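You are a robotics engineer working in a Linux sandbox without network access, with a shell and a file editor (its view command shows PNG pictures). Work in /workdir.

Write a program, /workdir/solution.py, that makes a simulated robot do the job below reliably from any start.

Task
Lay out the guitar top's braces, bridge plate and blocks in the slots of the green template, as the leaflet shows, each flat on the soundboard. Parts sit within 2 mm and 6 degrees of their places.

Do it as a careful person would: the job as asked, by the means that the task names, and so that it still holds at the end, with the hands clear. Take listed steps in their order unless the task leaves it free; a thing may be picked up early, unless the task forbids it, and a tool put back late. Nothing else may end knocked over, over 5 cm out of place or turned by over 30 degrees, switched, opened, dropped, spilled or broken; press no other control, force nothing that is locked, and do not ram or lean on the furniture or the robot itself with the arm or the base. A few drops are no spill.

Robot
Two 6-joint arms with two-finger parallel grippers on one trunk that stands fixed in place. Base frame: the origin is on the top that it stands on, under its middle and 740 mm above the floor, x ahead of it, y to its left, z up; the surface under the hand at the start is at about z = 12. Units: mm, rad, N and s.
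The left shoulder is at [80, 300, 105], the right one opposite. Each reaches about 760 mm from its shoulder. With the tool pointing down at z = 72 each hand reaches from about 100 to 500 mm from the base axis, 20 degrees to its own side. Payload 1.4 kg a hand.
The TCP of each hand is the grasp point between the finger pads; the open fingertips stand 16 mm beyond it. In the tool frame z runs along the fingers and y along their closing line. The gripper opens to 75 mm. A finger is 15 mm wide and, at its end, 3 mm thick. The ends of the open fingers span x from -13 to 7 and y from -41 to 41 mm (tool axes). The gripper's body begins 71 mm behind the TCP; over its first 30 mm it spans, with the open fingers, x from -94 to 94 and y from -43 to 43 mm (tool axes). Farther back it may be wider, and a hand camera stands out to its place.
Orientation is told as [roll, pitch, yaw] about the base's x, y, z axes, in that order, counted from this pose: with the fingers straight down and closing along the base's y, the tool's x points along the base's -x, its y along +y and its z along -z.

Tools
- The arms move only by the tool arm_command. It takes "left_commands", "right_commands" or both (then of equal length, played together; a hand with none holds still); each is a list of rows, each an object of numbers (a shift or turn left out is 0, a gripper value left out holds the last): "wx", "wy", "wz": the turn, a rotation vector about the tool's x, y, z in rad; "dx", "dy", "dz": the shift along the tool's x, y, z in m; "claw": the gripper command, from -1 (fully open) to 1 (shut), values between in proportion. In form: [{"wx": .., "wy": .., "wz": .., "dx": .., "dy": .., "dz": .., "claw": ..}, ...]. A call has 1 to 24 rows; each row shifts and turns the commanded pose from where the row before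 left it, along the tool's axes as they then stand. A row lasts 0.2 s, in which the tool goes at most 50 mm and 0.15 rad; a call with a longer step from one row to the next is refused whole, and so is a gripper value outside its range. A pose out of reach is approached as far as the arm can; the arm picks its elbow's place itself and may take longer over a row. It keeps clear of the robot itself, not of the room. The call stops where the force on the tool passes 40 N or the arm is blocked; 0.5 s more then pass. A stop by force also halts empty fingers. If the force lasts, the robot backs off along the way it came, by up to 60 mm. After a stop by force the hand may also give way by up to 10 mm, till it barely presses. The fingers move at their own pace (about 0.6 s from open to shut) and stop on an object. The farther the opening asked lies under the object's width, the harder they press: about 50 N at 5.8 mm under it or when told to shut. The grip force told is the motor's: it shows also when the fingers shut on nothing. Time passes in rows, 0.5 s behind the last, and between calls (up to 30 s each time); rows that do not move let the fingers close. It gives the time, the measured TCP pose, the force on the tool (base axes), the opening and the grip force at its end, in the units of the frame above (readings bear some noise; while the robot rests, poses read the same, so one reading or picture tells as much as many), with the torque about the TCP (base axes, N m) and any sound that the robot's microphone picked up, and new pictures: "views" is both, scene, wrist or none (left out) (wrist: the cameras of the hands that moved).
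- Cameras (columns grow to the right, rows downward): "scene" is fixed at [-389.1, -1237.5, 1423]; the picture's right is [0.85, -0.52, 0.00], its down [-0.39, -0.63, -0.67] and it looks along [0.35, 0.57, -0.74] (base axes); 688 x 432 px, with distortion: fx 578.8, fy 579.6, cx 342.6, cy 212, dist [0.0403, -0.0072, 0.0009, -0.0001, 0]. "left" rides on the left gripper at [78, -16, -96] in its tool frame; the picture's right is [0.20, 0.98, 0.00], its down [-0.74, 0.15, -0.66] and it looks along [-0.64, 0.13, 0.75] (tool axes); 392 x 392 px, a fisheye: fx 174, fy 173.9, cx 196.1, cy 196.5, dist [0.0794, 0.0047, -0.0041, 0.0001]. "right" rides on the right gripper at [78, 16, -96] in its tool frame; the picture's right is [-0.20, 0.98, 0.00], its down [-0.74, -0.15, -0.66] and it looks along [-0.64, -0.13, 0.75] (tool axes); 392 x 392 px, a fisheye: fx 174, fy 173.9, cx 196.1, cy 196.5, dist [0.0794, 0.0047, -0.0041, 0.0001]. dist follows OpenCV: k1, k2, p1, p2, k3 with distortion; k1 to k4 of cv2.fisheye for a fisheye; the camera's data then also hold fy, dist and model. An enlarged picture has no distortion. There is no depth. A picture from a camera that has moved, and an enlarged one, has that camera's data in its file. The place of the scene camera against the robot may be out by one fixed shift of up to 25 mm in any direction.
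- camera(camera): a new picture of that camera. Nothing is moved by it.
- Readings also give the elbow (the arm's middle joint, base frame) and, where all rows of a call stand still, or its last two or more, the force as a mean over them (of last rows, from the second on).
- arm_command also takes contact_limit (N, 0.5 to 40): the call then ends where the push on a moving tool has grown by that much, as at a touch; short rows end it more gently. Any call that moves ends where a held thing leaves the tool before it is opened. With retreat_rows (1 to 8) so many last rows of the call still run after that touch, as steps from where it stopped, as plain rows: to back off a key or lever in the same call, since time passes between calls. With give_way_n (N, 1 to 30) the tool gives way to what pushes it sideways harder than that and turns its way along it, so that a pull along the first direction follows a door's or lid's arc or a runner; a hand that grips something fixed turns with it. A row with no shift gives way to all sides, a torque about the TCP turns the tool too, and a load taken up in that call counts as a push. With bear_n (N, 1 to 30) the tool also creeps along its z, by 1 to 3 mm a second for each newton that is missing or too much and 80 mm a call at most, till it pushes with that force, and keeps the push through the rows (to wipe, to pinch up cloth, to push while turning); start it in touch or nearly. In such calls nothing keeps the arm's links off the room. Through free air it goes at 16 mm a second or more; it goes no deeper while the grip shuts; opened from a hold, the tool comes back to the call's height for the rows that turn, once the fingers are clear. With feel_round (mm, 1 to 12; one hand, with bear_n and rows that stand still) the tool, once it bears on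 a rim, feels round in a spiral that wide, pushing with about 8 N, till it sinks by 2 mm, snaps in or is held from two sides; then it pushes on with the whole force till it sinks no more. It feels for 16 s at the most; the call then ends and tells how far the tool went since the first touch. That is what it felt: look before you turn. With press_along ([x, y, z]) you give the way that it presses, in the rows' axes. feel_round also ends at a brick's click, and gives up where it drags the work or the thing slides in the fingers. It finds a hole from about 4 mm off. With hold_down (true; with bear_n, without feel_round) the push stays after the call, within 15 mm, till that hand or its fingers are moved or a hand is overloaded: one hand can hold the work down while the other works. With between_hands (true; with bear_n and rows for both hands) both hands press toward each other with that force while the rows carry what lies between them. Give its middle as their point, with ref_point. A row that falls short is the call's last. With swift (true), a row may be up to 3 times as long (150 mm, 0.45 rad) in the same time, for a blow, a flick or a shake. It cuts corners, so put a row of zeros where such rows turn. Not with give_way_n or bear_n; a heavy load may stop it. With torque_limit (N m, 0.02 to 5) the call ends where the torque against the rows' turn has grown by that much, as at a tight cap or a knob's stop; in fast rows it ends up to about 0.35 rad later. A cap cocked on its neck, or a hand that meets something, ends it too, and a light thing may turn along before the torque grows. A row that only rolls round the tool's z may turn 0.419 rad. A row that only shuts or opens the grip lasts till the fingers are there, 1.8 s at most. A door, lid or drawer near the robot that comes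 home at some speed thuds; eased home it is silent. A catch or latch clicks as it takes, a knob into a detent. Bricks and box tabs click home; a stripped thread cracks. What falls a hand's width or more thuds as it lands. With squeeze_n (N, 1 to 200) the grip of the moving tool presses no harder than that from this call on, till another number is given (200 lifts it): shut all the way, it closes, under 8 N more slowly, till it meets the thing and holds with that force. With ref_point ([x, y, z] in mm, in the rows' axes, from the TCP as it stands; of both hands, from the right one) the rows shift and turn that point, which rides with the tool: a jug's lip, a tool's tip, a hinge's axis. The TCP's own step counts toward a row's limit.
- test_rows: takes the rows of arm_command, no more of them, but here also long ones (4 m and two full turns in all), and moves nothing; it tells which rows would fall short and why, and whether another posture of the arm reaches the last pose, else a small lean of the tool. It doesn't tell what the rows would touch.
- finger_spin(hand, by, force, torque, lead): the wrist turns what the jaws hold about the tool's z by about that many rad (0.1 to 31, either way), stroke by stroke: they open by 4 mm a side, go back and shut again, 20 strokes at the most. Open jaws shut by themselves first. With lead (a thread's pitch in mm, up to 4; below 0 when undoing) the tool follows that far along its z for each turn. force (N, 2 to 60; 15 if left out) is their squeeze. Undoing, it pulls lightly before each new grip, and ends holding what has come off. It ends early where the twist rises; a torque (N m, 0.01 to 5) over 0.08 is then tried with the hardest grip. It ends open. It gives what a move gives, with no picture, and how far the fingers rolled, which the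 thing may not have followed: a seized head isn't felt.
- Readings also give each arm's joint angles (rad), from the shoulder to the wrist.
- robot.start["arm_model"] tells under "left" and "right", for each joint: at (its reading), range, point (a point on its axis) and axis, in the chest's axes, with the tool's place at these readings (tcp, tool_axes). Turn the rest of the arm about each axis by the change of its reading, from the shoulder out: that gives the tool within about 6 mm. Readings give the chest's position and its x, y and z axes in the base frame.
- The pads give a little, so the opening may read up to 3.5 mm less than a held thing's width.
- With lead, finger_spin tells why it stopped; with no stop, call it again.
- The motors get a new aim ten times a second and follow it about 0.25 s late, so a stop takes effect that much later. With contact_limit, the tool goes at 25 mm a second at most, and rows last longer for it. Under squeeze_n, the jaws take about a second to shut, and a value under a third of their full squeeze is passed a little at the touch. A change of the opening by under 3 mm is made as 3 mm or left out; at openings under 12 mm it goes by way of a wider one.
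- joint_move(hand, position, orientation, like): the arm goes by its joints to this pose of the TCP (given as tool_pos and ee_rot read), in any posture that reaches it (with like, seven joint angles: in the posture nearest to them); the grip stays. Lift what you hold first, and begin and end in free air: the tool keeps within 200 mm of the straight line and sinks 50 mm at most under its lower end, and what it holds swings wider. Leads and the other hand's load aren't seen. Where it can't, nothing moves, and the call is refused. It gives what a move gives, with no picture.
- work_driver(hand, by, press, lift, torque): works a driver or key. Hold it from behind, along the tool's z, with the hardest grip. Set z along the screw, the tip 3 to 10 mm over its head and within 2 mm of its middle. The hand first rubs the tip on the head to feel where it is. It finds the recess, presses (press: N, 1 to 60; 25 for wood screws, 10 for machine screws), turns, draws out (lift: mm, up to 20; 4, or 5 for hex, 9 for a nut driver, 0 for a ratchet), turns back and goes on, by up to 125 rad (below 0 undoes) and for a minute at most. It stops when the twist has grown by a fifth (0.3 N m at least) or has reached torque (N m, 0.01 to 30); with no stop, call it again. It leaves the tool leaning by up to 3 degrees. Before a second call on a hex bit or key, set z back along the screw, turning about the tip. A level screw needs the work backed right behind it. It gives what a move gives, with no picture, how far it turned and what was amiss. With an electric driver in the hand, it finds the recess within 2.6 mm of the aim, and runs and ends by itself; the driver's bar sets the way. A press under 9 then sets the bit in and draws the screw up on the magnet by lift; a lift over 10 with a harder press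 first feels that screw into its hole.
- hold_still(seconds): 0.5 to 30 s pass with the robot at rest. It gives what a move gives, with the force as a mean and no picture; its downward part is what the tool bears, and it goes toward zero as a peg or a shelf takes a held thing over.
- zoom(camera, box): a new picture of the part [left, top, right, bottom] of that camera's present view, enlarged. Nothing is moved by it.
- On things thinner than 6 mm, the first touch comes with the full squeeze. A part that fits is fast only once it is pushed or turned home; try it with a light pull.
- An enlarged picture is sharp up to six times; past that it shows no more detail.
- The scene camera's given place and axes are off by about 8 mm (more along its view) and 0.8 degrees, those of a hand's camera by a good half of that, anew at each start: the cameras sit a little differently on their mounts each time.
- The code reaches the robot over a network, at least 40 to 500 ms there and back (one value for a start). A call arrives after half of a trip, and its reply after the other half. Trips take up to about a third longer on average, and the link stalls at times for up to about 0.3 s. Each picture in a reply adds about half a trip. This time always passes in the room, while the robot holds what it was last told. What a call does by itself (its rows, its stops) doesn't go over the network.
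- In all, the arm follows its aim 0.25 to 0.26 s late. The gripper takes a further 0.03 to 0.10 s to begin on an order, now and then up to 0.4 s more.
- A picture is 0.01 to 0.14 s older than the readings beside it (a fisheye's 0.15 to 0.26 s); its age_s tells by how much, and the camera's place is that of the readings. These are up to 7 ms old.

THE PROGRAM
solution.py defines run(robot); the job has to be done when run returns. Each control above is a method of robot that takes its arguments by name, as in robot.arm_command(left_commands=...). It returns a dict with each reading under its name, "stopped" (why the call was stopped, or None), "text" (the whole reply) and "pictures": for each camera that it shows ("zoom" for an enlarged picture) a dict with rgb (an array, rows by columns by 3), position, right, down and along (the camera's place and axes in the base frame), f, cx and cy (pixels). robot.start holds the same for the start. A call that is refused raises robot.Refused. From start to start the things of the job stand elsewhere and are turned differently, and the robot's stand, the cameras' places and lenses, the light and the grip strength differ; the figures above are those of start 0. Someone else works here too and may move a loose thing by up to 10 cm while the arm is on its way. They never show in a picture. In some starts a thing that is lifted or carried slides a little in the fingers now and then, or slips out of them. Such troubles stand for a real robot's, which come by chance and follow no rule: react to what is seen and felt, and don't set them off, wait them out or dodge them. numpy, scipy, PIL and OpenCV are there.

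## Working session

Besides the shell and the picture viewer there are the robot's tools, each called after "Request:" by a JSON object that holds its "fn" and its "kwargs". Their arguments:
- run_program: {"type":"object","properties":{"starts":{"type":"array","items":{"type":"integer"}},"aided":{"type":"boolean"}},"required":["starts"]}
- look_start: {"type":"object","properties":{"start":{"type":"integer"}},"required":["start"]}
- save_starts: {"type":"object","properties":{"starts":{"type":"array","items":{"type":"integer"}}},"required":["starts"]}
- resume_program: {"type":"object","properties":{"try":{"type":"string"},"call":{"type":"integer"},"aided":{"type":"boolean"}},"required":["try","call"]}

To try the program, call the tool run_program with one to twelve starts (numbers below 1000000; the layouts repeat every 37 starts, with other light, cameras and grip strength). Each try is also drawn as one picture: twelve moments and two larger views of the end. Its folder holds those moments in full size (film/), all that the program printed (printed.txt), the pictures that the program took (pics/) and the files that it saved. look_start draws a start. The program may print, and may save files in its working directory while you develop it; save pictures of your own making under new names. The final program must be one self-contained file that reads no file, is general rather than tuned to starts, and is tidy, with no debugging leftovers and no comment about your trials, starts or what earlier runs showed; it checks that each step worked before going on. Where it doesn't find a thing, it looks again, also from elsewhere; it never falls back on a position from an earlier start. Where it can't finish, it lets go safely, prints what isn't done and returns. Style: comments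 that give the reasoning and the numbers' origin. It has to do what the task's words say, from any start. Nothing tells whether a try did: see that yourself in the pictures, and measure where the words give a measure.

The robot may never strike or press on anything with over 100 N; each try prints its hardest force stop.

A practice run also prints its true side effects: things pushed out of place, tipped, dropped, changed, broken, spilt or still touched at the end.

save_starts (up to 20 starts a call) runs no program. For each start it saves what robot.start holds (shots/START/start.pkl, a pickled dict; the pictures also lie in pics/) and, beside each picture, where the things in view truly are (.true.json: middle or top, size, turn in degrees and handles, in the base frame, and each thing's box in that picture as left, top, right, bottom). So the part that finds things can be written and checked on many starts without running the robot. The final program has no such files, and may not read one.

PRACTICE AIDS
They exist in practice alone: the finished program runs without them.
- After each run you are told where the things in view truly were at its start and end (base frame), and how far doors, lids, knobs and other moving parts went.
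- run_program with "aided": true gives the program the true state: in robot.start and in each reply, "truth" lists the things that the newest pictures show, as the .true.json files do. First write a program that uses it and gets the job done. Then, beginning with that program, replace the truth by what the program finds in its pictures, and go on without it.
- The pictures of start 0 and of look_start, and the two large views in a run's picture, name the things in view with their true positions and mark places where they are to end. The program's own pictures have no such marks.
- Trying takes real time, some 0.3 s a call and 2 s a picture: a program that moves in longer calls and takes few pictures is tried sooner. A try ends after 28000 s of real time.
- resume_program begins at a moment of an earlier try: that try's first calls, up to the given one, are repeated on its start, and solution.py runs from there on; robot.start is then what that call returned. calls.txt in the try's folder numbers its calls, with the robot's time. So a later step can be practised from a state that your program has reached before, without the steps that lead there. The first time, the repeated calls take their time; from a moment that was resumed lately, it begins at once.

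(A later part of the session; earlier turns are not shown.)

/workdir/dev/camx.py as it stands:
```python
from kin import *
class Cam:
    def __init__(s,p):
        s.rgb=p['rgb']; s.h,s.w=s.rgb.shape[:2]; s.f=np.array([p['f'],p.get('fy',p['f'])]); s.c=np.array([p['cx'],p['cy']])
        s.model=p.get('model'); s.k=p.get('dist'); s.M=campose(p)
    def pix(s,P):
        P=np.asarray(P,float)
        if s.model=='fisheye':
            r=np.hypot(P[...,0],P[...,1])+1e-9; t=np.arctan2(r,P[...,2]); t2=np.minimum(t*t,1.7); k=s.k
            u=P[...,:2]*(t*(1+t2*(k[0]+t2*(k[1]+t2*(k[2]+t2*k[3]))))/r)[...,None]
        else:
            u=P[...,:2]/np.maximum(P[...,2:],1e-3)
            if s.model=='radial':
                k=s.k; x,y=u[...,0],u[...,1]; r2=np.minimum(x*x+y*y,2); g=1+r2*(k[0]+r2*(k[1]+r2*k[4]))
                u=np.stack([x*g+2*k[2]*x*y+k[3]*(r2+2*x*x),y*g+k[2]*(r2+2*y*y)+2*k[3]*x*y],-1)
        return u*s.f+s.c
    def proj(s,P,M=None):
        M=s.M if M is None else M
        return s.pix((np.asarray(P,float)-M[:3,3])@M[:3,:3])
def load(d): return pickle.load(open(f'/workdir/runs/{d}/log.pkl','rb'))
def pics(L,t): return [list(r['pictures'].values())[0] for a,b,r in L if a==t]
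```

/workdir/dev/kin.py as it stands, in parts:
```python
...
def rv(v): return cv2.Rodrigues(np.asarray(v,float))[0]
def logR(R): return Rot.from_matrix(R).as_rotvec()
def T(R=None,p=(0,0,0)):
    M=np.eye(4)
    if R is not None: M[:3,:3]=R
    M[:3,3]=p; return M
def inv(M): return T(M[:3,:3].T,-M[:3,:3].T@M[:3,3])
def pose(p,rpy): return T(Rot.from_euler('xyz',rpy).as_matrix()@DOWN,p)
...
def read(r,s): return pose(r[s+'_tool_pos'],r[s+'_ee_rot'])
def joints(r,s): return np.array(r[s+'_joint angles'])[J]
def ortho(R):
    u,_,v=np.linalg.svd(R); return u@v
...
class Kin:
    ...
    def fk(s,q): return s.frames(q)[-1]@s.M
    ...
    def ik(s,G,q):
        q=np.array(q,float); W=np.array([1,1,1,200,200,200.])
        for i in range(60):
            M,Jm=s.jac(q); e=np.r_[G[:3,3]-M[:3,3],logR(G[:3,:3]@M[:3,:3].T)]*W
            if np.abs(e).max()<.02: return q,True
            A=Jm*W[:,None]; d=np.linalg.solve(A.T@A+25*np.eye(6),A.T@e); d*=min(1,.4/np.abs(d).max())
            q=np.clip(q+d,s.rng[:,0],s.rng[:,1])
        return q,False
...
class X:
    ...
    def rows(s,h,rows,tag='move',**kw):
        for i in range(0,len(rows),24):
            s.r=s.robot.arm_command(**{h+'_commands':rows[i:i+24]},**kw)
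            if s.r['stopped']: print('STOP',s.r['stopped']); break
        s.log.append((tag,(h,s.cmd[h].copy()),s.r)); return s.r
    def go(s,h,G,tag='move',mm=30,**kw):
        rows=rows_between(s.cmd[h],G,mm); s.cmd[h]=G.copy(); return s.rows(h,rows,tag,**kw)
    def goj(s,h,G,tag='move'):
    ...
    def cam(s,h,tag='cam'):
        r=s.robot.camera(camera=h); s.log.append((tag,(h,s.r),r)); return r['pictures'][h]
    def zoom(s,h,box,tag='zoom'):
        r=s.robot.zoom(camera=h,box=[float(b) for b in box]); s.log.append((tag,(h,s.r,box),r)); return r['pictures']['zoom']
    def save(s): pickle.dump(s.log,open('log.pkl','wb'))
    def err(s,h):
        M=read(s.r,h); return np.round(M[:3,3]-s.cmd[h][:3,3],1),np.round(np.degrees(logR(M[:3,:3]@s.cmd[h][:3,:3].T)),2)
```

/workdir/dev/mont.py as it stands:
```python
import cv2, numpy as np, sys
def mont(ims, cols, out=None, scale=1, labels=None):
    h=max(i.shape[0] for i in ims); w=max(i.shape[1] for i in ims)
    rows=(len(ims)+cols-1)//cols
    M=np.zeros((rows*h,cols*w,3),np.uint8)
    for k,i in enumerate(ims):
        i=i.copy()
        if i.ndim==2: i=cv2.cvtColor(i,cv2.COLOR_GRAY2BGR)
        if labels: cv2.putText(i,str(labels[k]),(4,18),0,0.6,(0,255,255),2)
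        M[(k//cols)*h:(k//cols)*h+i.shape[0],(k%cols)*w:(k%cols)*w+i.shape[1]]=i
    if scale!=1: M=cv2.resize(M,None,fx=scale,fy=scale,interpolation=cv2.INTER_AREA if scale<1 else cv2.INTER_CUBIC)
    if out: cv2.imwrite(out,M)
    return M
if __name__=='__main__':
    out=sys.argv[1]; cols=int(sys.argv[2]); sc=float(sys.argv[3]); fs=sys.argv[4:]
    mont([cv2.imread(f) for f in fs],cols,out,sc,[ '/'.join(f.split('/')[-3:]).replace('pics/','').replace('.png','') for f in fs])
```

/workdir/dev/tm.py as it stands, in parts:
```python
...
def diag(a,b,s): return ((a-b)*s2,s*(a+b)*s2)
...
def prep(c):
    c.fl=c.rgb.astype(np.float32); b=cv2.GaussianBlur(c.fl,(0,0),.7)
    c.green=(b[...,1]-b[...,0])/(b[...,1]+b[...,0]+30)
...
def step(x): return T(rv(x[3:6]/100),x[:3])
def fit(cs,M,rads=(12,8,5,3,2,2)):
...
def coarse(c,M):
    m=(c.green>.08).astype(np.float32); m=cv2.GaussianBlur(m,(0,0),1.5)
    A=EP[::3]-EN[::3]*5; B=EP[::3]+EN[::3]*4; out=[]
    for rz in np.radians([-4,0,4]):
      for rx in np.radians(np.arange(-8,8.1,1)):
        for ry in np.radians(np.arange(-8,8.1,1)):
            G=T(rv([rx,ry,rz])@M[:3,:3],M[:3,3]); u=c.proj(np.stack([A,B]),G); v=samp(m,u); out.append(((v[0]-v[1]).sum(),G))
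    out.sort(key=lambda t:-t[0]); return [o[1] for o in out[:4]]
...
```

```bash
cd /workdir/dev; cat > plot.py <<'E'
import cv2,numpy as np
from mont import mont
COL=[(255,0,0),(0,150,0),(0,0,255),(200,0,200),(0,160,220),(0,0,0)]
def plot(series,title='',w=480,h=260,dots=False):
    im=np.full((h,w,3),255,np.uint8)
    series=[(np.arange(len(s)),np.asarray(s)) if not isinstance(s,tuple) else s for s in series]
    X=np.concatenate([s[0] for s in series]);Y=np.concatenate([s[1] for s in series])
    x0,x1,y0,y1=X.min(),X.max(),Y.min(),Y.max()
    f=lambda x,y:np.c_[40+(x-x0)/(x1-x0+1e-9)*(w-50),h-20-(y-y0)/(y1-y0+1e-9)*(h-40)].astype(np.int32)
    for y in np.linspace(y0,y1,5):
        p=f(np.array([x0,x1]),np.array([y,y])); cv2.line(im,p[0],p[1],(220,220,220)); cv2.putText(im,'%.3g'%y,(0,p[0][1]),0,.35,(0,0,0))
    for x in np.linspace(x0,x1,5):
        p=f(np.array([x]),np.array([y0])); cv2.putText(im,'%.3g'%x,(p[0][0]-15,h-5),0,.35,(0,0,0))
    for k,(x,y) in enumerate(series):
        p=f(x,y)
        if not dots: cv2.polylines(im,[p],False,COL[k%6],1,cv2.LINE_AA)
        for q in p: cv2.circle(im,q,2 if dots else 1,COL[k%6],-1)
    cv2.putText(im,title,(50,12),0,.45,(0,0,0)); return im
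E
cat > an2.py <<'E'
from tm import *
for run in('006_start25','006_start3'):
    L=load(run); TM=T(rv([0,0,-np.pi/2]),[352,-230,21]); D=[]; M=None
    for k,(a,b,r) in enumerate(L):
        if a in('cal','set','hys'):
            c=Cam(r['pictures']['right']); prep(c); M0=inv(TM)@c.M
            f=fit([c],M@inv(Mr)@c.M,(5,3,2,2)) if M is not None else None
            if f is None or f[1]<.8: f=max([fit([c],G) for G in coarse(c,M0)+[M0]],key=lambda f:f[1])
            M=f[0]; Mr=c.M
            D.append(dict(tag=a,cmd=L[k-1][1][1],r=b[1],camr=c.M,M=M,fr=f[1],E=f[4][0],bias=f[3],p={k:v for k,v in r['pictures']['right'].items() if k!='rgb'}))
    print(np.round([d['fr'] for d in D if d['tag']=='cal'],2))
    pickle.dump((L[0][2],D),open(run+'.pkl','wb'))
E
python3 an2.py
cat > an3.py <<'E'
from tm import *
from plot import *
from scipy.optimize import least_squares
np.set_printoptions(suppress=True,linewidth=160,precision=2)
ims=[]
for run in('006_start25','006_start3'):
    st,D=pickle.load(open(run+'.pkl','rb')); k=Kin(st,'right'); D=[d for d in D if d['fr']>.7]
    HE=np.mean([inv(read(d['r'],'right'))@d['camr'] for d in D if d['tag']!='set'],0); HE[:3,:3]=ortho(HE[:3,:3]); print(HE[:3,3],logR(HE[:3,:3]).round(5).tolist())
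    e=np.array([k.fk(joints(d['r'],'right'))[:3,3]-d['r']['right_tool_pos'] for d in D]); print('fk err',e.mean(0),e.std(0))
    for d in D:
        d['q']=joints(d['r'],'right'); d['qc']=k.ik(d['cmd'],d['q'])[0]; d['qr']=k.ik(d['camr']@inv(HE),d['q'])[0]
    C=[d for d in D if d['tag']=='cal']; TM0=T(rv([0,0,-np.pi/2]),[352,-230,21])
    def un(x): return T(None,x[:3])@TM0@T(rv([0,0,x[3]/100])),HE@step(x[4:10])
    def res(x):
        TM,H=un(x); o=[]
        for d in C:
            G=k.fk(d['qr']+x[10:16]/100+x[16:22]/100*np.sign(d['qc']-d['qr']))@H; E=inv(G)@TM@d['M']; o+=[E[:3,3],logR(E[:3,:3])*100]
        return np.concatenate(o+[x[4:7]/3,x[7:10]/.6,x[10:16]/2])
    r=least_squares(res,np.zeros(22)); x=r.x; TM,H=un(x)
    print('TM',TM[:3,3],x[3],'HE',x[4:10],'off',x[10:16],'lash',x[16:22]); print('rms',r.fun[:-12].reshape(-1,6).std(0))
    for d in D: d['qt']=k.ik(TM@d['M']@inv(H),d['q'])[0]
    for d in D[:12]: print(d['tag'],d['r']['clock'],(d['qr']-d['qc'])*1000,(d['qt']-d['qr'])*1000)
    Hy=[d for d in D if d['tag']=='hys']
    for j in range(6):
        ims.append(plot([[ (d[n][j]-Hy[0]['qc'][j])*1000 for d in Hy] for n in('qc','qr','qt')],f'j{j+1} mrad cmd(b) read(g) true(r)',320,230))
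    for j in range(6):
        ims.append(plot([(np.array([(d['qc']-d['qr'])[j]*1000 for d in C]),np.array([(d['qt']-d['qr'])[j]*1000 for d in C]))],f'j{j+1} true-read vs cmd-read',320,230,True))
mont(ims,6,'../view/a.png')
E
python3 an3.py
```

```text
[0.76 0.93 0.91 0.92 0.89 0.78 0.87 0.93 0.94 0.91 0.95 0.95 0.92 0.94
 0.97 0.96 0.9  0.91 0.92 0.91 0.93 0.77 0.91 0.84 0.85 0.94 0.95 0.89
 0.87 0.79]
[0.75 0.94 0.95 0.93 0.9  0.79 0.82 0.96 0.94 0.93 0.95 0.96 0.92 0.93
 0.98 0.94 0.94 0.92 0.92 0.93 0.94 0.83 0.94 0.84 0.85 0.93 0.96 0.91
 0.85 0.76]
[ 78.29  15.76 -96.83] [-0.51539, -0.63335, 1.68952]
fk err [ 0.05 -0.01  0.21] [0.23 0.22 0.25]
TM [ 355.93 -228.53   23.34] 0.5090368736781388 HE [-6.21  5.39  8.11  0.55  0.2   0.58] off [ 0.   -0.21 -0.75  0.18 -1.65 -0.42] lash [-0.07 -0.01 -0.01 -0.11 -0.15 -0.07]
rms [0.31 0.4  0.44 0.23 0.26 0.24]
set 2.0 [ -2.13   0.95  -1.45  14.31 -13.28 -19.75] [ -2.06   3.94 -12.33  19.86 -18.21 -30.29]
set 3.0 [ -2.75   0.27  -0.78   8.05 -11.92 -11.02] [  0.52   0.31  -6.66   2.93 -16.24  -5.38]
set 4.0 [ -2.59  -0.04  -0.42   8.03 -11.9  -10.86] [  0.23   0.05  -6.39   2.6  -16.49  -5.83]
set 5.0 [ -2.59   0.    -0.09   7.69 -11.81 -10.77] [  0.28  -0.11  -6.56   2.93 -16.44  -5.74]
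set 5.9 [ -2.59   0.    -0.09   7.69 -11.81 -10.77] [  0.3   -0.22  -6.39   2.86 -16.37  -5.69]
cal 6.9 [ -2.59  -0.03  -0.07   7.7  -11.76 -10.73] [  0.02  -0.25  -6.35   2.89 -16.81  -5.99]
set 8.9 [ -2.47  -7.5    8.73 -12.86 -11.56  17.38] [  0.97  -5.96  -2.82 -17.36 -23.07  24.72]
set 9.9 [ -2.69  -7.36   8.85  -7.73 -11.11   6.38] [ -2.65  -3.37  -5.92  -1.29 -21.95  -5.11]
set 10.9 [ -2.7   -7.04   7.98  -7.29 -11.05   6.36] [ -2.61  -3.69  -5.15  -1.74 -21.91  -5.03]
set 11.8 [ -2.7   -7.05   7.99  -7.31 -11.05   6.36] [ -2.61  -3.82  -5.08  -1.88 -21.9   -5.11]
set 12.8 [ -2.97  -7.12   8.06  -7.39 -11.     6.05] [ -2.27  -3.92  -5.01  -2.   -21.79  -4.72]
cal 13.8 [ -2.95  -7.16   8.08  -7.43 -10.99   6.02] [ -2.37  -3.6   -5.49  -1.62 -21.87  -4.78]
[ 77.86  16.21 -96.78] [-0.51468, -0.63315, 1.68987]
fk err [-0.02 -0.01  0.15] [0.24 0.22 0.22]
TM [ 347.96 -230.99   22.58] -0.3620762997725699 HE [ 2.02 -1.57 -3.36 -0.35  0.48  0.13] off [ 0.   -0.11  0.18  2.87  0.62 -1.17] lash [-0.11 -0.04  0.03 -0.14 -0.06 -0.06]
rms [0.4  0.48 0.51 0.4  0.43 0.4 ]
set 2.0 [  0.02   5.31  -9.18  20.16 -10.6  -10.89] [ -0.29   3.09  -0.07  45.48   8.13 -34.31]
set 3.2 [ -0.27   4.02  -6.3   14.75 -10.25  -7.56] [  1.04   3.28   0.36  31.44  11.66 -13.38]
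set 4.4 [ -0.27   4.09  -6.37  14.89 -10.2   -7.53] [  1.1    2.79   0.91  31.14  11.67 -13.35]
set 5.6 [ -0.12   3.78  -6.02  14.9  -10.15  -7.34] [  0.94   3.06   0.78  31.08  11.64 -13.48]
set 6.8 [ -0.12   3.85  -5.7   14.55 -10.12  -7.3 ] [  0.8    3.03   0.43  31.59  11.43 -13.59]
cal 8.0 [ -0.39   3.63  -5.48  14.53 -10.12  -7.52] [  1.07   3.39   0.06  31.83  11.48 -13.34]
set 10.2 [-1.08 -3.17  0.22 -6.93 -8.84 11.65] [-2.16 -2.72  3.76  9.6  -1.24 21.23]
set 11.3 [-0.41 -2.43 -0.47 -4.86 -8.09  6.92] [ -4.55  -2.9    2.46  25.55   1.37 -13.64]
set 12.5 [-0.38 -2.43 -0.47 -4.85 -8.01  6.91] [ -4.33  -3.11   2.69  25.27   1.55 -13.54]
set 13.7 [-0.38 -2.03 -0.99 -4.73 -7.98  6.83] [ -4.24  -3.41   3.05  25.23   1.64 -13.38]
set 14.9 [-0.38 -2.03 -0.99 -4.73 -7.98  6.83] [ -4.26  -3.45   3.09  25.16   1.6  -13.54]
cal 16.0 [-0.33 -2.02 -1.   -4.72 -7.9   6.79] [ -4.16  -3.38   3.01  25.16   1.7  -13.4 ]
```

View /workdir/view/a.png

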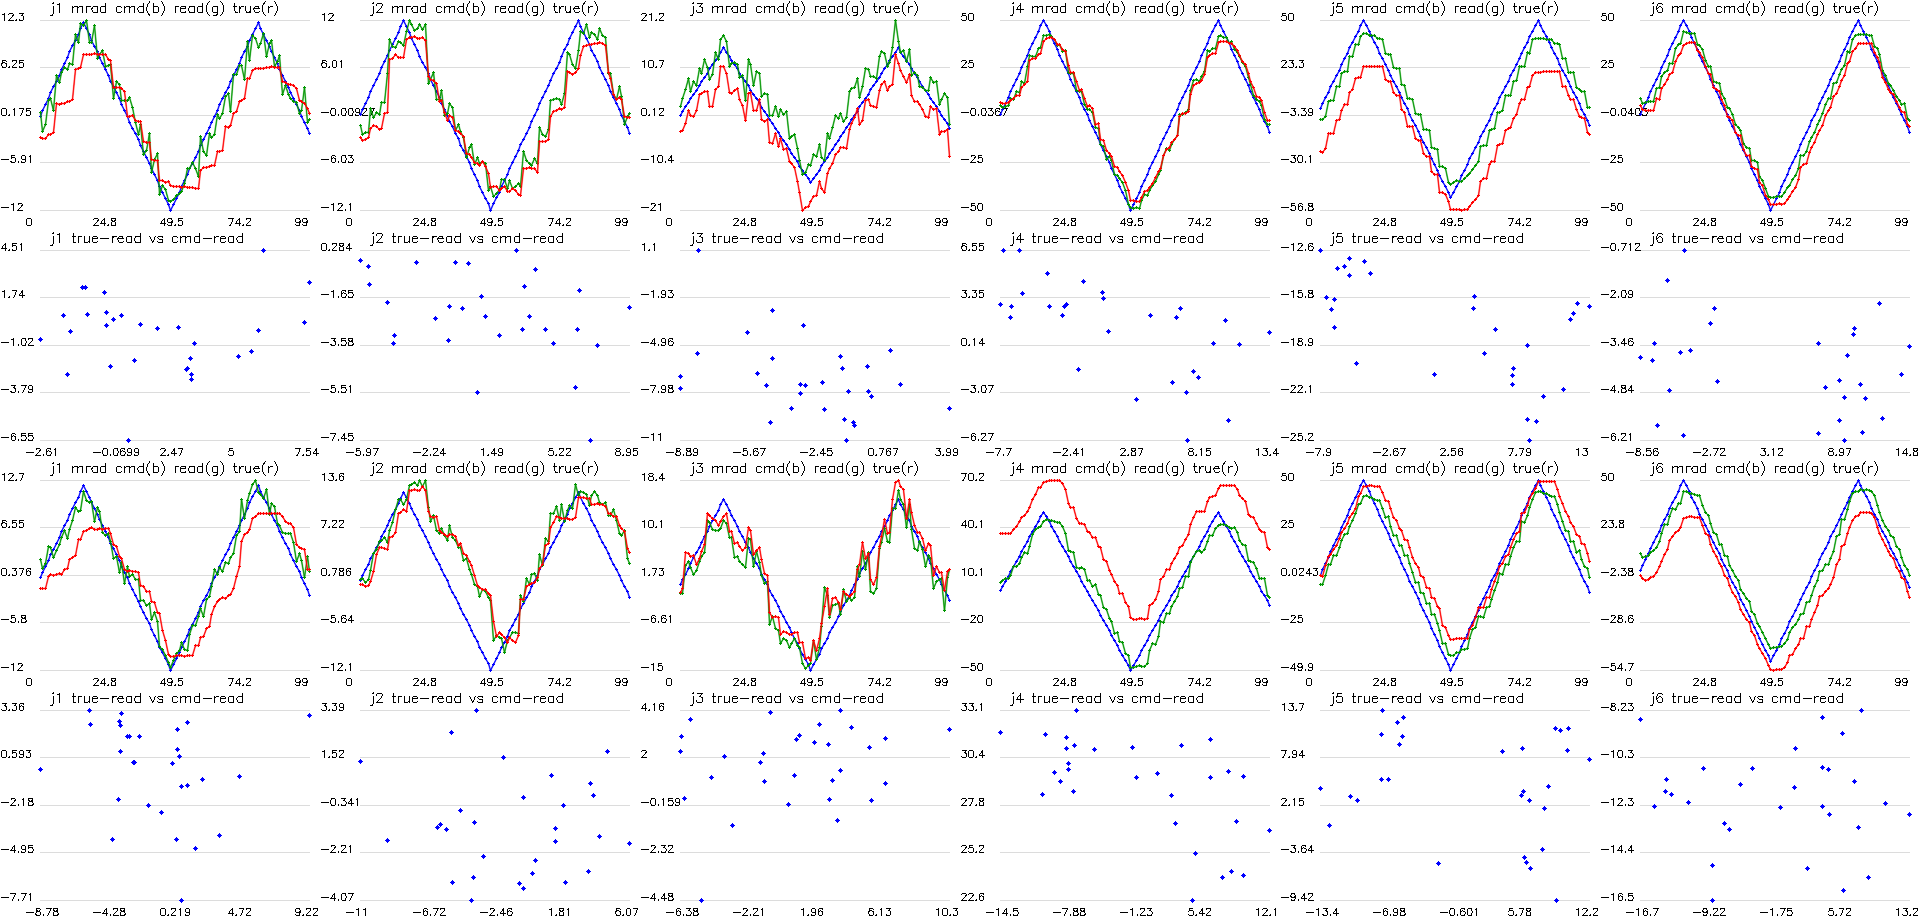

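```bash
cd /workdir; cat > dev/exp3.py <<'E'
import sys; sys.path.insert(0,'/workdir/dev')
from camx import Cam
def run(robot):
    x=X(robot); h='right'; k=x.kin[h]; sc=Cam(robot.start['pictures']['scene'])
    def sz(P,tag,w=114.67):
        u=sc.proj(np.array(P)); u=np.clip(u,[w/2,w*.314],[688-w/2,432-w*.314]); x.zoom('scene',[u[0]-w/2,u[1]-w*.314,u[0]+w/2,u[1]+w*.314],tag)
    try:
        print([(t['name'],t['centre'],t['yaw']) for t in robot.start['truth']],file=open('truth.txt','w'))
        for t in robot.start['truth'][:13]:
            sz(t['centre'],'part',114.67 if t['size'][0]<150 else 230)
        P=np.array([330,-330,110.]); d=sc.M[:3,3]-P; d/=np.linalg.norm(d); z=np.array([0,0,-1.]); z-=d*(z@d); z/=np.linalg.norm(z)
        R=np.array([d,np.cross(z,d),z]).T
        for a,c in((0,.6),(np.pi/2,1),(np.pi/2+.6,-1)):
            if x.goj(h,T(R@rv([0,0,a]),P)):
                x.rows(h,[dict(claw=c),{},{},{}]); sz(P+[0,0,15],'side'); sz(P+[0,0,60],'side',300)
        x.goj(h,pose([300,-330,60],[0,0,0]))
        for c in (-1,-.5,0,.5,.8):
            x.rows(h,[dict(claw=c),{},{},{}]); x.zoom(h,[131,110,281,260],'fingz')
        x.zoom(h,[170,150,236,216],'tip')
        x.rows(h,[dict(claw=1),{}])
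        G=pose([280,-400,50],[0,0,0]); x.goj(h,G)
        for z in range(44,22,-2):
            x.go(h,pose([280,-400,z],[0,0,0])); print(z,x.err(h),x.r['right_ft_force']); x.cam(h,'press')
        for y in list(range(2,12,2))+list(range(8,-10,-2)):
            x.go(h,pose([280,-400+y,28],[0,0,0])); print(y,x.err(h),x.r['right_ft_force']); x.cam(h,'press')
        x.go(h,G)
    finally: x.save()
E
cat dev/kin.py dev/exp3.py > solution.py
```

```text
(no output)
```

Request:
{"fn": "run_program", "kwargs": {"starts": [19], "aided": true}}

```text
start 19: the program ran to its end; ended at 47 s after 78 calls; force stops 0; side effects: none; picture: runs/007_start19/film.png
truly, at the start (base frame, mm): lower cross brace middle [257.0, -2.0, 8.0], turned 1.0 degrees; upper cross brace middle [181.0, -550.0, 8.0], turned 87.0 degrees; transverse bar middle [580.0, 165.0, 8.0], turned 86.0 degrees; flat brace middle [194.0, 65.0, 8.0], turned 17.0 degrees; long tone bar middle [508.0, -604.0, 7.0], turned -63.0 degrees; short tone bar middle [296.0, -589.0, 7.0], turned -16.0 degrees; long finger brace middle [357.0, 186.0, 6.0], turned 64.0 degrees; short finger brace middle [418.0, 5.0, 6.0], turned -93.0 degrees; long finger brace middle [244.0, -688.0, 6.0], turned 137.0 degrees; short finger brace middle [397.0, -706.0, 6.0], turned -158.0 degrees; bridge plate middle [424.0, -594.0, 10.0], turned -2.0 degrees; neck block middle [463.0, 10.0, 29.0], turned -8.0 degrees; end block middle [434.0, 144.0, 33.0], turned -24.0 degrees; pickup cover middle [429.0, 340.0, 12.0], turned -95.0 degrees; maple spacer middle [359.0, 285.0, 5.0], turned -87.0 degrees; pole piece middle [299.0, 315.0, 19.0], turned -90.0 degrees
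truly, at the end (base frame, mm): lower cross brace middle [257.0, -2.0, 8.0], turned 1.0 degrees; upper cross brace middle [181.0, -550.0, 8.0], turned 87.0 degrees; transverse bar middle [580.0, 165.0, 8.0], turned 86.0 degrees; flat brace middle [194.0, 65.0, 8.0], turned 17.0 degrees; long tone bar middle [508.0, -604.0, 7.0], turned -63.0 degrees; short tone bar middle [296.0, -589.0, 7.0], turned -16.0 degrees; long finger brace middle [357.0, 186.0, 6.0], turned 64.0 degrees; short finger brace middle [418.0, 5.0, 6.0], turned -93.0 degrees; long finger brace middle [244.0, -688.0, 6.0], turned 137.0 degrees; short finger brace middle [397.0, -706.0, 6.0], turned -158.0 degrees; bridge plate middle [424.0, -594.0, 10.0], turned -2.0 degrees; neck block middle [463.0, 10.0, 29.0], turned -8.0 degrees; end block middle [434.0, 144.0, 33.0], turned -24.0 degrees; pickup cover middle [429.0, 340.0, 12.0], turned -95.0 degrees; maple spacer middle [359.0, 285.0, 5.0], turned -87.0 degrees; pole piece middle [299.0, 315.0, 19.0], turned -90.0 degrees
no ik [ 330. -330.  110.] [-5.55111512e-17  5.75302686e-01  6.97457529e-01]
no ik [ 330. -330.  110.] [-5.75302686e-01  2.22044605e-16 -8.73338798e-01]
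no ik [ 330. -330.  110.] [-0.49141713 -0.31226578 -1.39442852]
44 (array([-1.7,  3.1,  2. ]), array([ 0.29,  0.4 , -0.23])) [0.8, 0.3, 2.1]
42 (array([-1.7,  3.1,  1.5]), array([ 0.23,  0.29, -0.17])) [-0.4, 0.2, 1.8]
40 (array([-1.4,  2.4,  2. ]), array([ 0.23,  0.17, -0.17])) [0.5, 0.4, 2.6]
38 (array([-1. ,  2.4,  1.8]), array([ 0.23,  0.17, -0.17])) [-0.2, 1.1, 2.2]
36 (array([-1.3,  2.6,  1.9]), array([ 0.23,  0.29, -0.17])) [-0.4, 0.1, 1.6]
34 (array([-1.9,  2.7,  1. ]), array([ 0.23,  0.29, -0.17])) [0.7, 0.7, 1.3]
32 (array([-1.1,  2.2,  2.4]), array([ 0.06, -0.  , -0.17])) [4.7, 0.5, 9.4]
30 (array([-1.2,  2.2,  3.9]), array([ 0.06, -0.11, -0.17])) [3.2, 0.8, 15.3]
28 (array([-1.4,  2.2,  5.6]), array([ 0.06, -0.  , -0.17])) [2.9, 1.0, 18.5]
26 (array([-2.6,  2.4,  6.7]), array([ 0.23,  0.23, -0.29])) [2.3, 1.7, 22.6]
24 (array([-3.6,  2.9,  7.8]), array([ 0.29,  0.4 , -0.23])) [2.5, 0.6, 28.3]
2 (array([-1.4,  1.2,  5.3]), array([ 0.11, -0.11,  0.  ])) [3.8, -0.6, 21.4]
4 (array([-1.2,  0.1,  5.4]), array([-0.29, -0.11,  0.11])) [3.1, -1.4, 21.0]
6 (array([-0.9, -1.5,  5.3]), array([-0.69, -0.12,  0.17])) [4.3, -0.9, 20.6]
8 (array([-0.6, -3.3,  5.4]), array([-1.03, -0.  ,  0.29])) [1.6, -1.1, 20.3]
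10 (array([-0.8, -4.8,  5.6]), array([-1.49,  0.11,  0.52])) [2.8, -2.1, 18.2]
8 (array([-0.8, -3.6,  5.5]), array([-1.49,  0.05,  0.29])) [-0.2, -0.3, 16.3]
6 (array([-1. , -2.4,  5.7]), array([-1.38,  0.29,  0.12])) [-0.7, 1.8, 14.8]
4 (array([-1.1, -0.7,  5.7]), array([-0.92,  0.17, -0.17])) [-0.9, 1.8, 16.5]
2 (array([-1.3,  0.7,  5.7]), array([-0.4 ,  0.06, -0.4 ])) [1.0, 3.1, 16.6]
0 (array([-1.2,  2.2,  5.7]), array([ 0.12,  0.11, -0.57])) [-0.2, 3.3, 16.7]
-2 (array([-1.3,  3.9,  5.7]), array([ 0.4 , -0.  , -0.57])) [2.7, 3.0, 18.6]
-4 (array([-1.4,  5.3,  5.8]), array([ 0.92, -0.01, -0.8 ])) [-0.1, 4.7, 17.7]
-6 (array([-1.6,  7. ,  5.9]), array([ 1.32, -0.18, -0.86])) [4.3, 4.3, 18.1]
-8 (array([-1.6,  8.8,  5.7]), array([ 1.89, -0.3 , -0.97])) [0.8, 5.2, 16.7]
```

```bash
cd /workdir/dev; cat ../runs/007_start19/printed.txt | head -8; python3 - <<'E'
from camx import *
from mont import mont
L=load('007_start19')
g=lambda t:[p['rgb'][...,::-1] for p in pics(L,t)]
mont(g('side')+[g('fingz')[0],g('fingz')[3]]+g('tip'),3,'../view/a.png',.9)
mont([g('part')[i] for i in(1,4,5,8,9,10)],3,'../view/b.png',.9)
E
```

```text
no ik [ 330. -330.  110.] [-5.55111512e-17  5.75302686e-01  6.97457529e-01]
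no ik [ 330. -330.  110.] [-5.75302686e-01  2.22044605e-16 -8.73338798e-01]
no ik [ 330. -330.  110.] [-0.49141713 -0.31226578 -1.39442852]
44 (array([-1.7,  3.1,  2. ]), array([ 0.29,  0.4 , -0.23])) [0.8, 0.3, 2.1]
42 (array([-1.7,  3.1,  1.5]), array([ 0.23,  0.29, -0.17])) [-0.4, 0.2, 1.8]
40 (array([-1.4,  2.4,  2. ]), array([ 0.23,  0.17, -0.17])) [0.5, 0.4, 2.6]
38 (array([-1. ,  2.4,  1.8]), array([ 0.23,  0.17, -0.17])) [-0.2, 1.1, 2.2]
36 (array([-1.3,  2.6,  1.9]), array([ 0.23,  0.29, -0.17])) [-0.4, 0.1, 1.6]
```

View /workdir/view/a.png

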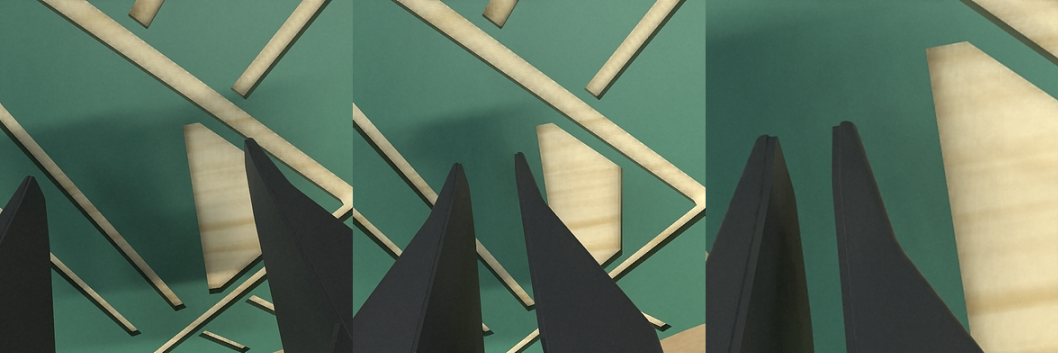

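View /workdir/view/b.png

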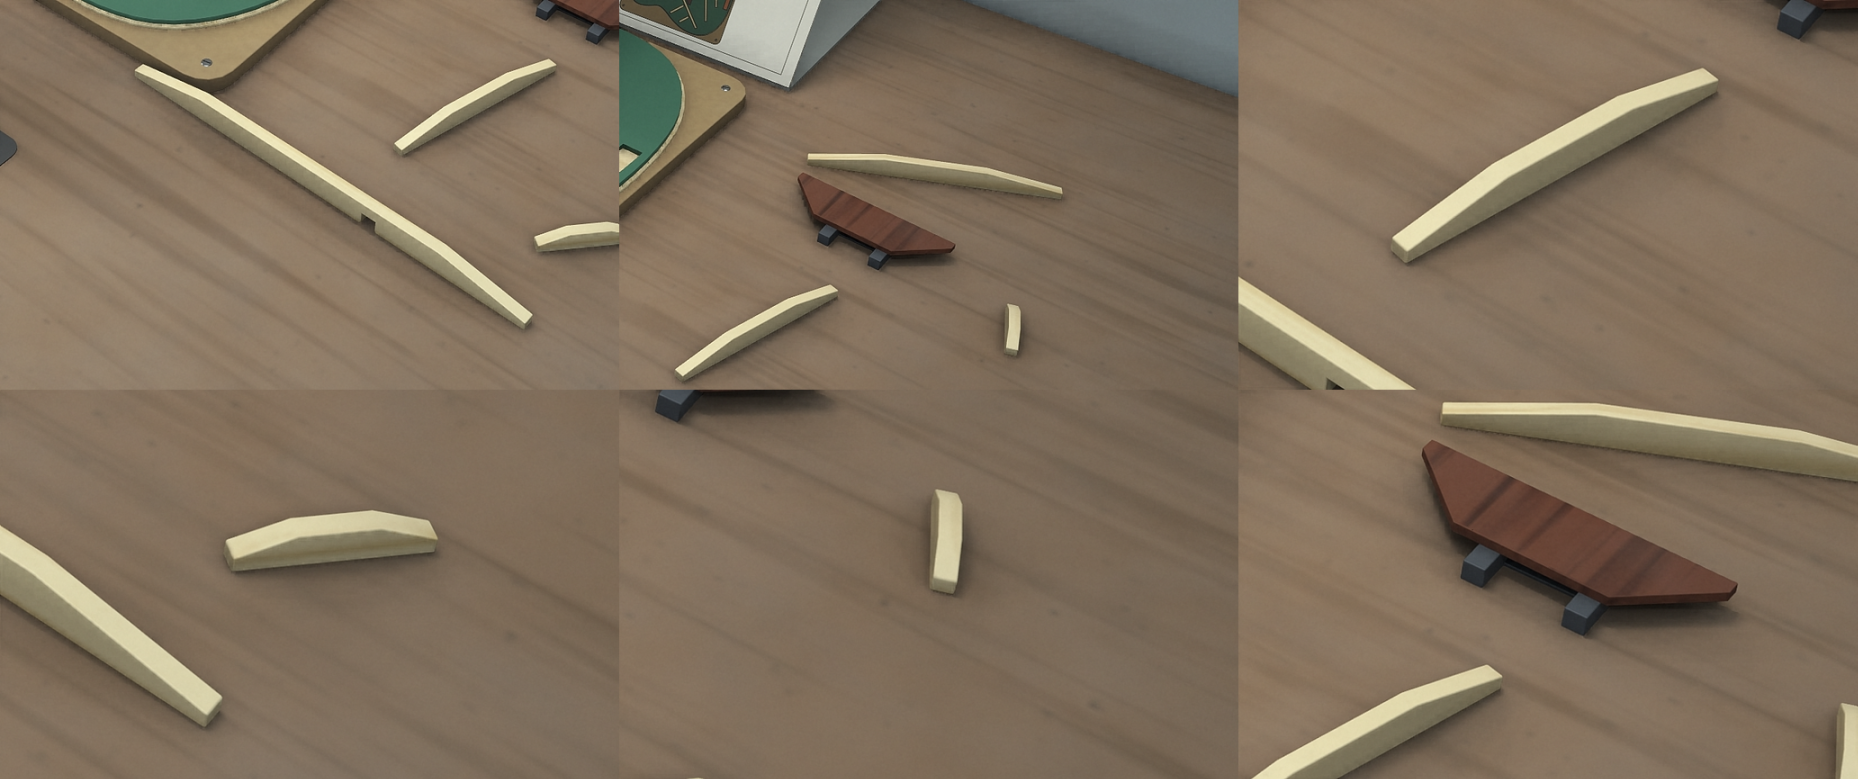

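```bash
mkdir -p /workdir/src; cd /workdir; cat > src/10_geometry.py <<'E'
import itertools

import cv2
import numpy as np
from scipy.ndimage import gaussian_filter1d
from scipy.optimize import least_squares
from scipy.spatial.transform import Rotation

# ----------------------------------------------------------------------------------------------
# Geometry. Units are mm and rad; a pose is a 4 x 4 matrix.
# ----------------------------------------------------------------------------------------------

UP = np.array([0.0, 0.0, 1.0])
TOOL_DOWN = np.diag([-1.0, 1.0, -1.0, 1.0])  # the tool's axes at zero roll, pitch and yaw


def shift(x=0.0, y=0.0, z=0.0):
    """A translation; arrays give a stack of them."""
    pose = np.tile(np.eye(4), np.broadcast(x, y, z).shape + (1, 1))
    pose[..., 0, 3], pose[..., 1, 3], pose[..., 2, 3] = x, y, z
    return pose


def turn(axis, angle):
    """A rotation about x, y or z (axis 0, 1, 2); an array gives a stack of them."""
    i, j = (axis + 1) % 3, (axis + 2) % 3
    pose = np.tile(np.eye(4), np.shape(angle) + (1, 1))
    pose[..., i, i] = pose[..., j, j] = np.cos(angle)
    pose[..., j, i] = np.sin(angle)
    pose[..., i, j] = -pose[..., j, i]
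    return pose


def flat_pose(x, y, z, yaw):
    return shift(x, y, z) @ turn(2, yaw)


def frame(axes, origin):
    """The pose whose axes are nearest to the given columns."""
    u, _, v = np.linalg.svd(axes)
    pose = shift(*origin)
    pose[:3, :3] = u @ v
    return pose


def inverse(pose):
    return np.linalg.inv(pose)


def place(pose, points):
    return np.asarray(points, float) @ pose[:3, :3].T + pose[:3, 3]


def from_twist(twist):
    """A pose from six numbers: a shift and a rotation vector."""
    pose = np.eye(4)
    pose[:3, 3] = twist[:3]
    pose[:3, :3] = cv2.Rodrigues(np.array(twist[3:6], float))[0]
    return pose


def to_twist(pose):
    return np.concatenate([pose[..., :3, 3], Rotation.from_matrix(pose[..., :3, :3]).as_rotvec()], -1)


def yaw_of(pose):
    return np.arctan2(pose[1, 0], pose[0, 0])


def norm(vectors):
    return np.linalg.norm(vectors, axis=-1)


def unit(vectors):
    return vectors / (norm(vectors)[..., None] + 1e-12)


def dot(a, b):
    return (a * b).sum(-1)


def wrap(angle):
    return (angle + np.pi) % (2 * np.pi) - np.pi


def segment_distance(points, a, b):
    along = np.clip(dot(points - a, b - a) / (dot(b - a, b - a) + 1e-9), 0, 1)
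    return norm(points - a - along[..., None] * (b - a))


def box_distance(points, pose, low, high):
    """Distance from a box given in the axes of a pose; below zero inside it."""
    local = place(inverse(pose), points)
    beyond = np.maximum(low - local, local - high)
    return norm(np.maximum(beyond, 0)) + np.minimum(beyond.max(-1), 0)


class Linkage:
    """Closed-form kinematics of one arm, with its lengths and ranges from the robot's arm_model.

    The six angles are: azimuth, three bends in the arm's upright plane, the hand's sideways
    lean and its spin. The last two axes meet in one point, the wrist, which lies in that plane.
    """

    def __init__(self, model, chest):
        real = [i for i, (low, high) in enumerate(model["range"]) if high > low]
        points = place(chest, model["point"])[real]
        axes = np.array(model["axis"])[real] @ chest[:3, :3].T
        tool = chest @ frame(np.transpose(model["tool_axes"]), model["tcp"])
        wrist = points[5] + axes[5] * dot(points[4] - points[5], axes[5])
        self.foot = np.array([*points[0, :2], 0.0])
        self.shoulder = shift(norm(points[1, :2] - points[0, :2]), 0, points[1, 2])
        self.lengths = norm(np.diff([*points[1:4], wrist], axis=0))
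        self.wrist_in_tool = place(inverse(tool), wrist)
        angles = self._solve(tool)[0]
        sense = np.sign(dot(self.jacobian(angles)[3:].T, axes))
        spans = np.array(model["range"])[real] - np.array(model["at"])[real, None]
        self.low, self.high = np.sort(angles[:, None] + sense[:, None] * spans).T

    def frames(self, q):
        """The frames at the foot, shoulder, elbow, forearm's end, wrist and TCP."""
        q = np.asarray(q, float)
        foot = shift(*self.foot) @ turn(2, q[..., 0])
        shoulder = foot @ self.shoulder @ turn(1, q[..., 1])
        elbow = shoulder @ shift(z=self.lengths[0]) @ turn(1, q[..., 2])
        forearm = elbow @ shift(z=self.lengths[1]) @ turn(1, q[..., 3] - np.pi)
        wrist = forearm @ shift(z=-self.lengths[2]) @ turn(0, q[..., 4])
        tool = wrist @ turn(2, q[..., 5]) @ TOOL_DOWN @ shift(*-self.wrist_in_tool)
        return foot, shoulder, elbow, forearm, wrist, tool

    def tool(self, q):
        return self.frames(q)[-1]

    def jacobian(self, q):
        """Shift of the TCP and turn of the tool (base axes) for each joint's turn."""
        frames = self.frames(q)
        columns = []
        for link, axis in ((0, 2), (1, 1), (2, 1), (3, 1), (4, 0), (4, 2)):
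            direction = frames[link][:3, axis]
            columns.append([*np.cross(direction, frames[-1][:3, 3] - frames[link][:3, 3]), *direction])
        return np.transpose(columns)

    def _solve(self, tool):
        wrist = tool[..., :3, 3] + tool[..., :3, :3] @ self.wrist_in_tool - self.foot
        azimuth = np.arctan2(wrist[..., 1], wrist[..., 0])
        hand = turn(2, -azimuth) @ tool @ TOOL_DOWN
        pitch = np.arctan2(hand[..., 0, 2], hand[..., 2, 2])
        lean = -np.arcsin(np.clip(hand[..., 1, 2], -1, 1))
        spin = np.arctan2(hand[..., 1, 0], hand[..., 1, 1])
        upper, fore, last = self.lengths
        out = norm(wrist[..., :2]) + last * np.sin(pitch) - self.shoulder[0, 3]
        up = wrist[..., 2] + last * np.cos(pitch) - self.shoulder[2, 3]
        cosine = (out ** 2 + up ** 2 - upper ** 2 - fore ** 2) / (2 * upper * fore)
        elbow = np.arccos(np.clip(cosine, -1, 1))
        shoulder = np.arctan2(out, up) - np.arctan2(fore * np.sin(elbow), upper + fore * np.cos(elbow))
        return np.stack([azimuth, shoulder, elbow, np.pi + pitch - shoulder - elbow, lean, spin], -1), elbow

    def solve(self, tool):
        """Joint angles for tool poses, and the room (rad) left to the nearest limit.

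        An elbow within 0.35 rad of straight counts as a limit: the arm steers badly there.
        """
        q, elbow = self._solve(tool)
        return q, np.minimum(np.minimum(q - self.low, self.high - q).min(-1), elbow - 0.35)
E
cat > dev/exp4.py <<'E'
import sys; sys.path.insert(0,'/workdir/dev')
from kin import X,pose,read
from camx import Cam
def run(robot):
    x=X(robot); st=robot.start; sc=Cam(robot.start['pictures']['scene'])
    K={h:Linkage(st['arm_model'][h],frame(np.transpose(st['chest axes']),st['chest position'])) for h in('left','right')}
    def sz(P,tag,w=114.67):
        u=sc.proj(np.array(P)); u=np.clip(u,[w/2,w*.314],[688-w/2,432-w*.314]); x.zoom('scene',[u[0]-w/2,u[1]-w*.314,u[0]+w/2,u[1]+w*.314],tag)
    def P(h,az,r,z,p,spin): return shift(*K[h].foot)@turn(2,az)@shift(r,0,z)@turn(1,-p)@turn(2,spin)@TOOL_DOWN@shift(*-K[h].wrist_in_tool)
    try:
        if abs(sc.M[2,3]-653.5)<1:
            for a,c in((.7,.6),(.7-np.pi/2,1)):
                if x.goj('right',pose([330,-380,90],[0,0,a])):
                    x.rows('right',[dict(claw=c),{},{},{}]); sz([330,-380,100],'side'); sz([330,-380,150],'side',300)
        for h,s in(('left',1),('right',-1)):
            az=K[h].solve(read(x.r,h))[0][0]
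            x.goj(h,P(h,az,230,400,.35,0)); x.goj(h,P(h,s*1.2,230,400,.35,0))
        x.cam('scene','scene')
        for h,s in(('left',1),('right',-1)):
            x.rows(h,[dict(claw=.9)])
            for az in np.radians([95,65,35,5,-25,-55]):
                if x.goj(h,P(h,s*az,270,420,.35,-s*np.pi/2)):
                    x.rows(h,[{}]*3); x.cam(h,'survey')
                    x.zoom(h,[20,30,200,210] if s<0 else [192,30,372,210],'surveyz')
            x.goj(h,P(h,0,300,280,0,0))
            for c in(-1,0,.8):
                x.rows(h,[dict(claw=c),{},{},{}]); x.zoom(h,[131,110,281,260] if s<0 else [111,110,261,260],'fingz'); x.cam(h,'fing')
            x.goj(h,P(h,0,230,400,.35,0));x.goj(h,P(h,s*1.2,230,400,.35,0))
    finally: x.save()
E
cat src/10_geometry.py dev/exp4.py > solution.py; python3 - <<'E'
exec(open('/workdir/solution.py').read())
import pickle
for s in(0,1,5):
  st=pickle.load(open(f'/workdir/shots/{s}/start.pkl','rb'))
  for h in('left','right'):
    k=Linkage(st['arm_model'][h],frame(np.transpose(st['chest axes']),st['chest position'])); M=read(st,h); q,m=k.solve(M)
    print(k.lengths.round(1),k.wrist_in_tool.round(1),k.low.round(2),k.high.round(2),q.round(3),abs(k.tool(q)-M).max().round(6))
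E
```

```text
[264.1 252.2  74. ] [ -44.     0.  -166.3] [-3.02 -1.54 -0.21 -1.3  -1.54 -2.06] [2.58 2.06 2.81 1.78 1.54 2.06] [-0.004  0.429  1.086  1.619 -0.009  0.013] 0.0
[264.  252.2  74. ] [ -44.     0.  -166.3] [-2.58 -1.54 -0.21 -1.3  -1.54 -2.06] [3.02 2.06 2.81 1.78 1.54 2.06] [ 0.005  0.433  1.032  1.669  0.009 -0.014] 0.0
[264.  252.2  74. ] [ -44.     0.  -166.4] [-3.02 -1.54 -0.21 -1.3  -1.54 -2.06] [2.58 2.06 2.81 1.78 1.54 2.06] [-0.004  0.43   1.08   1.624 -0.011  0.009] 0.0
[264.1 252.2  73.9] [ -44.     0.  -166.4] [-2.58 -1.54 -0.21 -1.3  -1.54 -2.06] [3.02 2.06 2.81 1.78 1.54 2.06] [ 0.007 -0.363  1.692  1.307  0.005 -0.017] 0.0
[264.  252.2  74. ] [ -44.1   -0.  -166.3] [-3.02 -1.54 -0.21 -1.3  -1.54 -2.06] [2.58 2.06 2.81 1.78 1.54 2.06] [-0.003  0.434  1.032  1.668 -0.007  0.013] 0.0
[264.  252.2  74.1] [ -44.    -0.  -166.2] [-2.58 -1.54 -0.21 -1.3  -1.54 -2.06] [3.02 2.06 2.81 1.78 1.54 2.06] [-1.366  0.292  1.226  1.615 -0.002  1.357] 0.0
```

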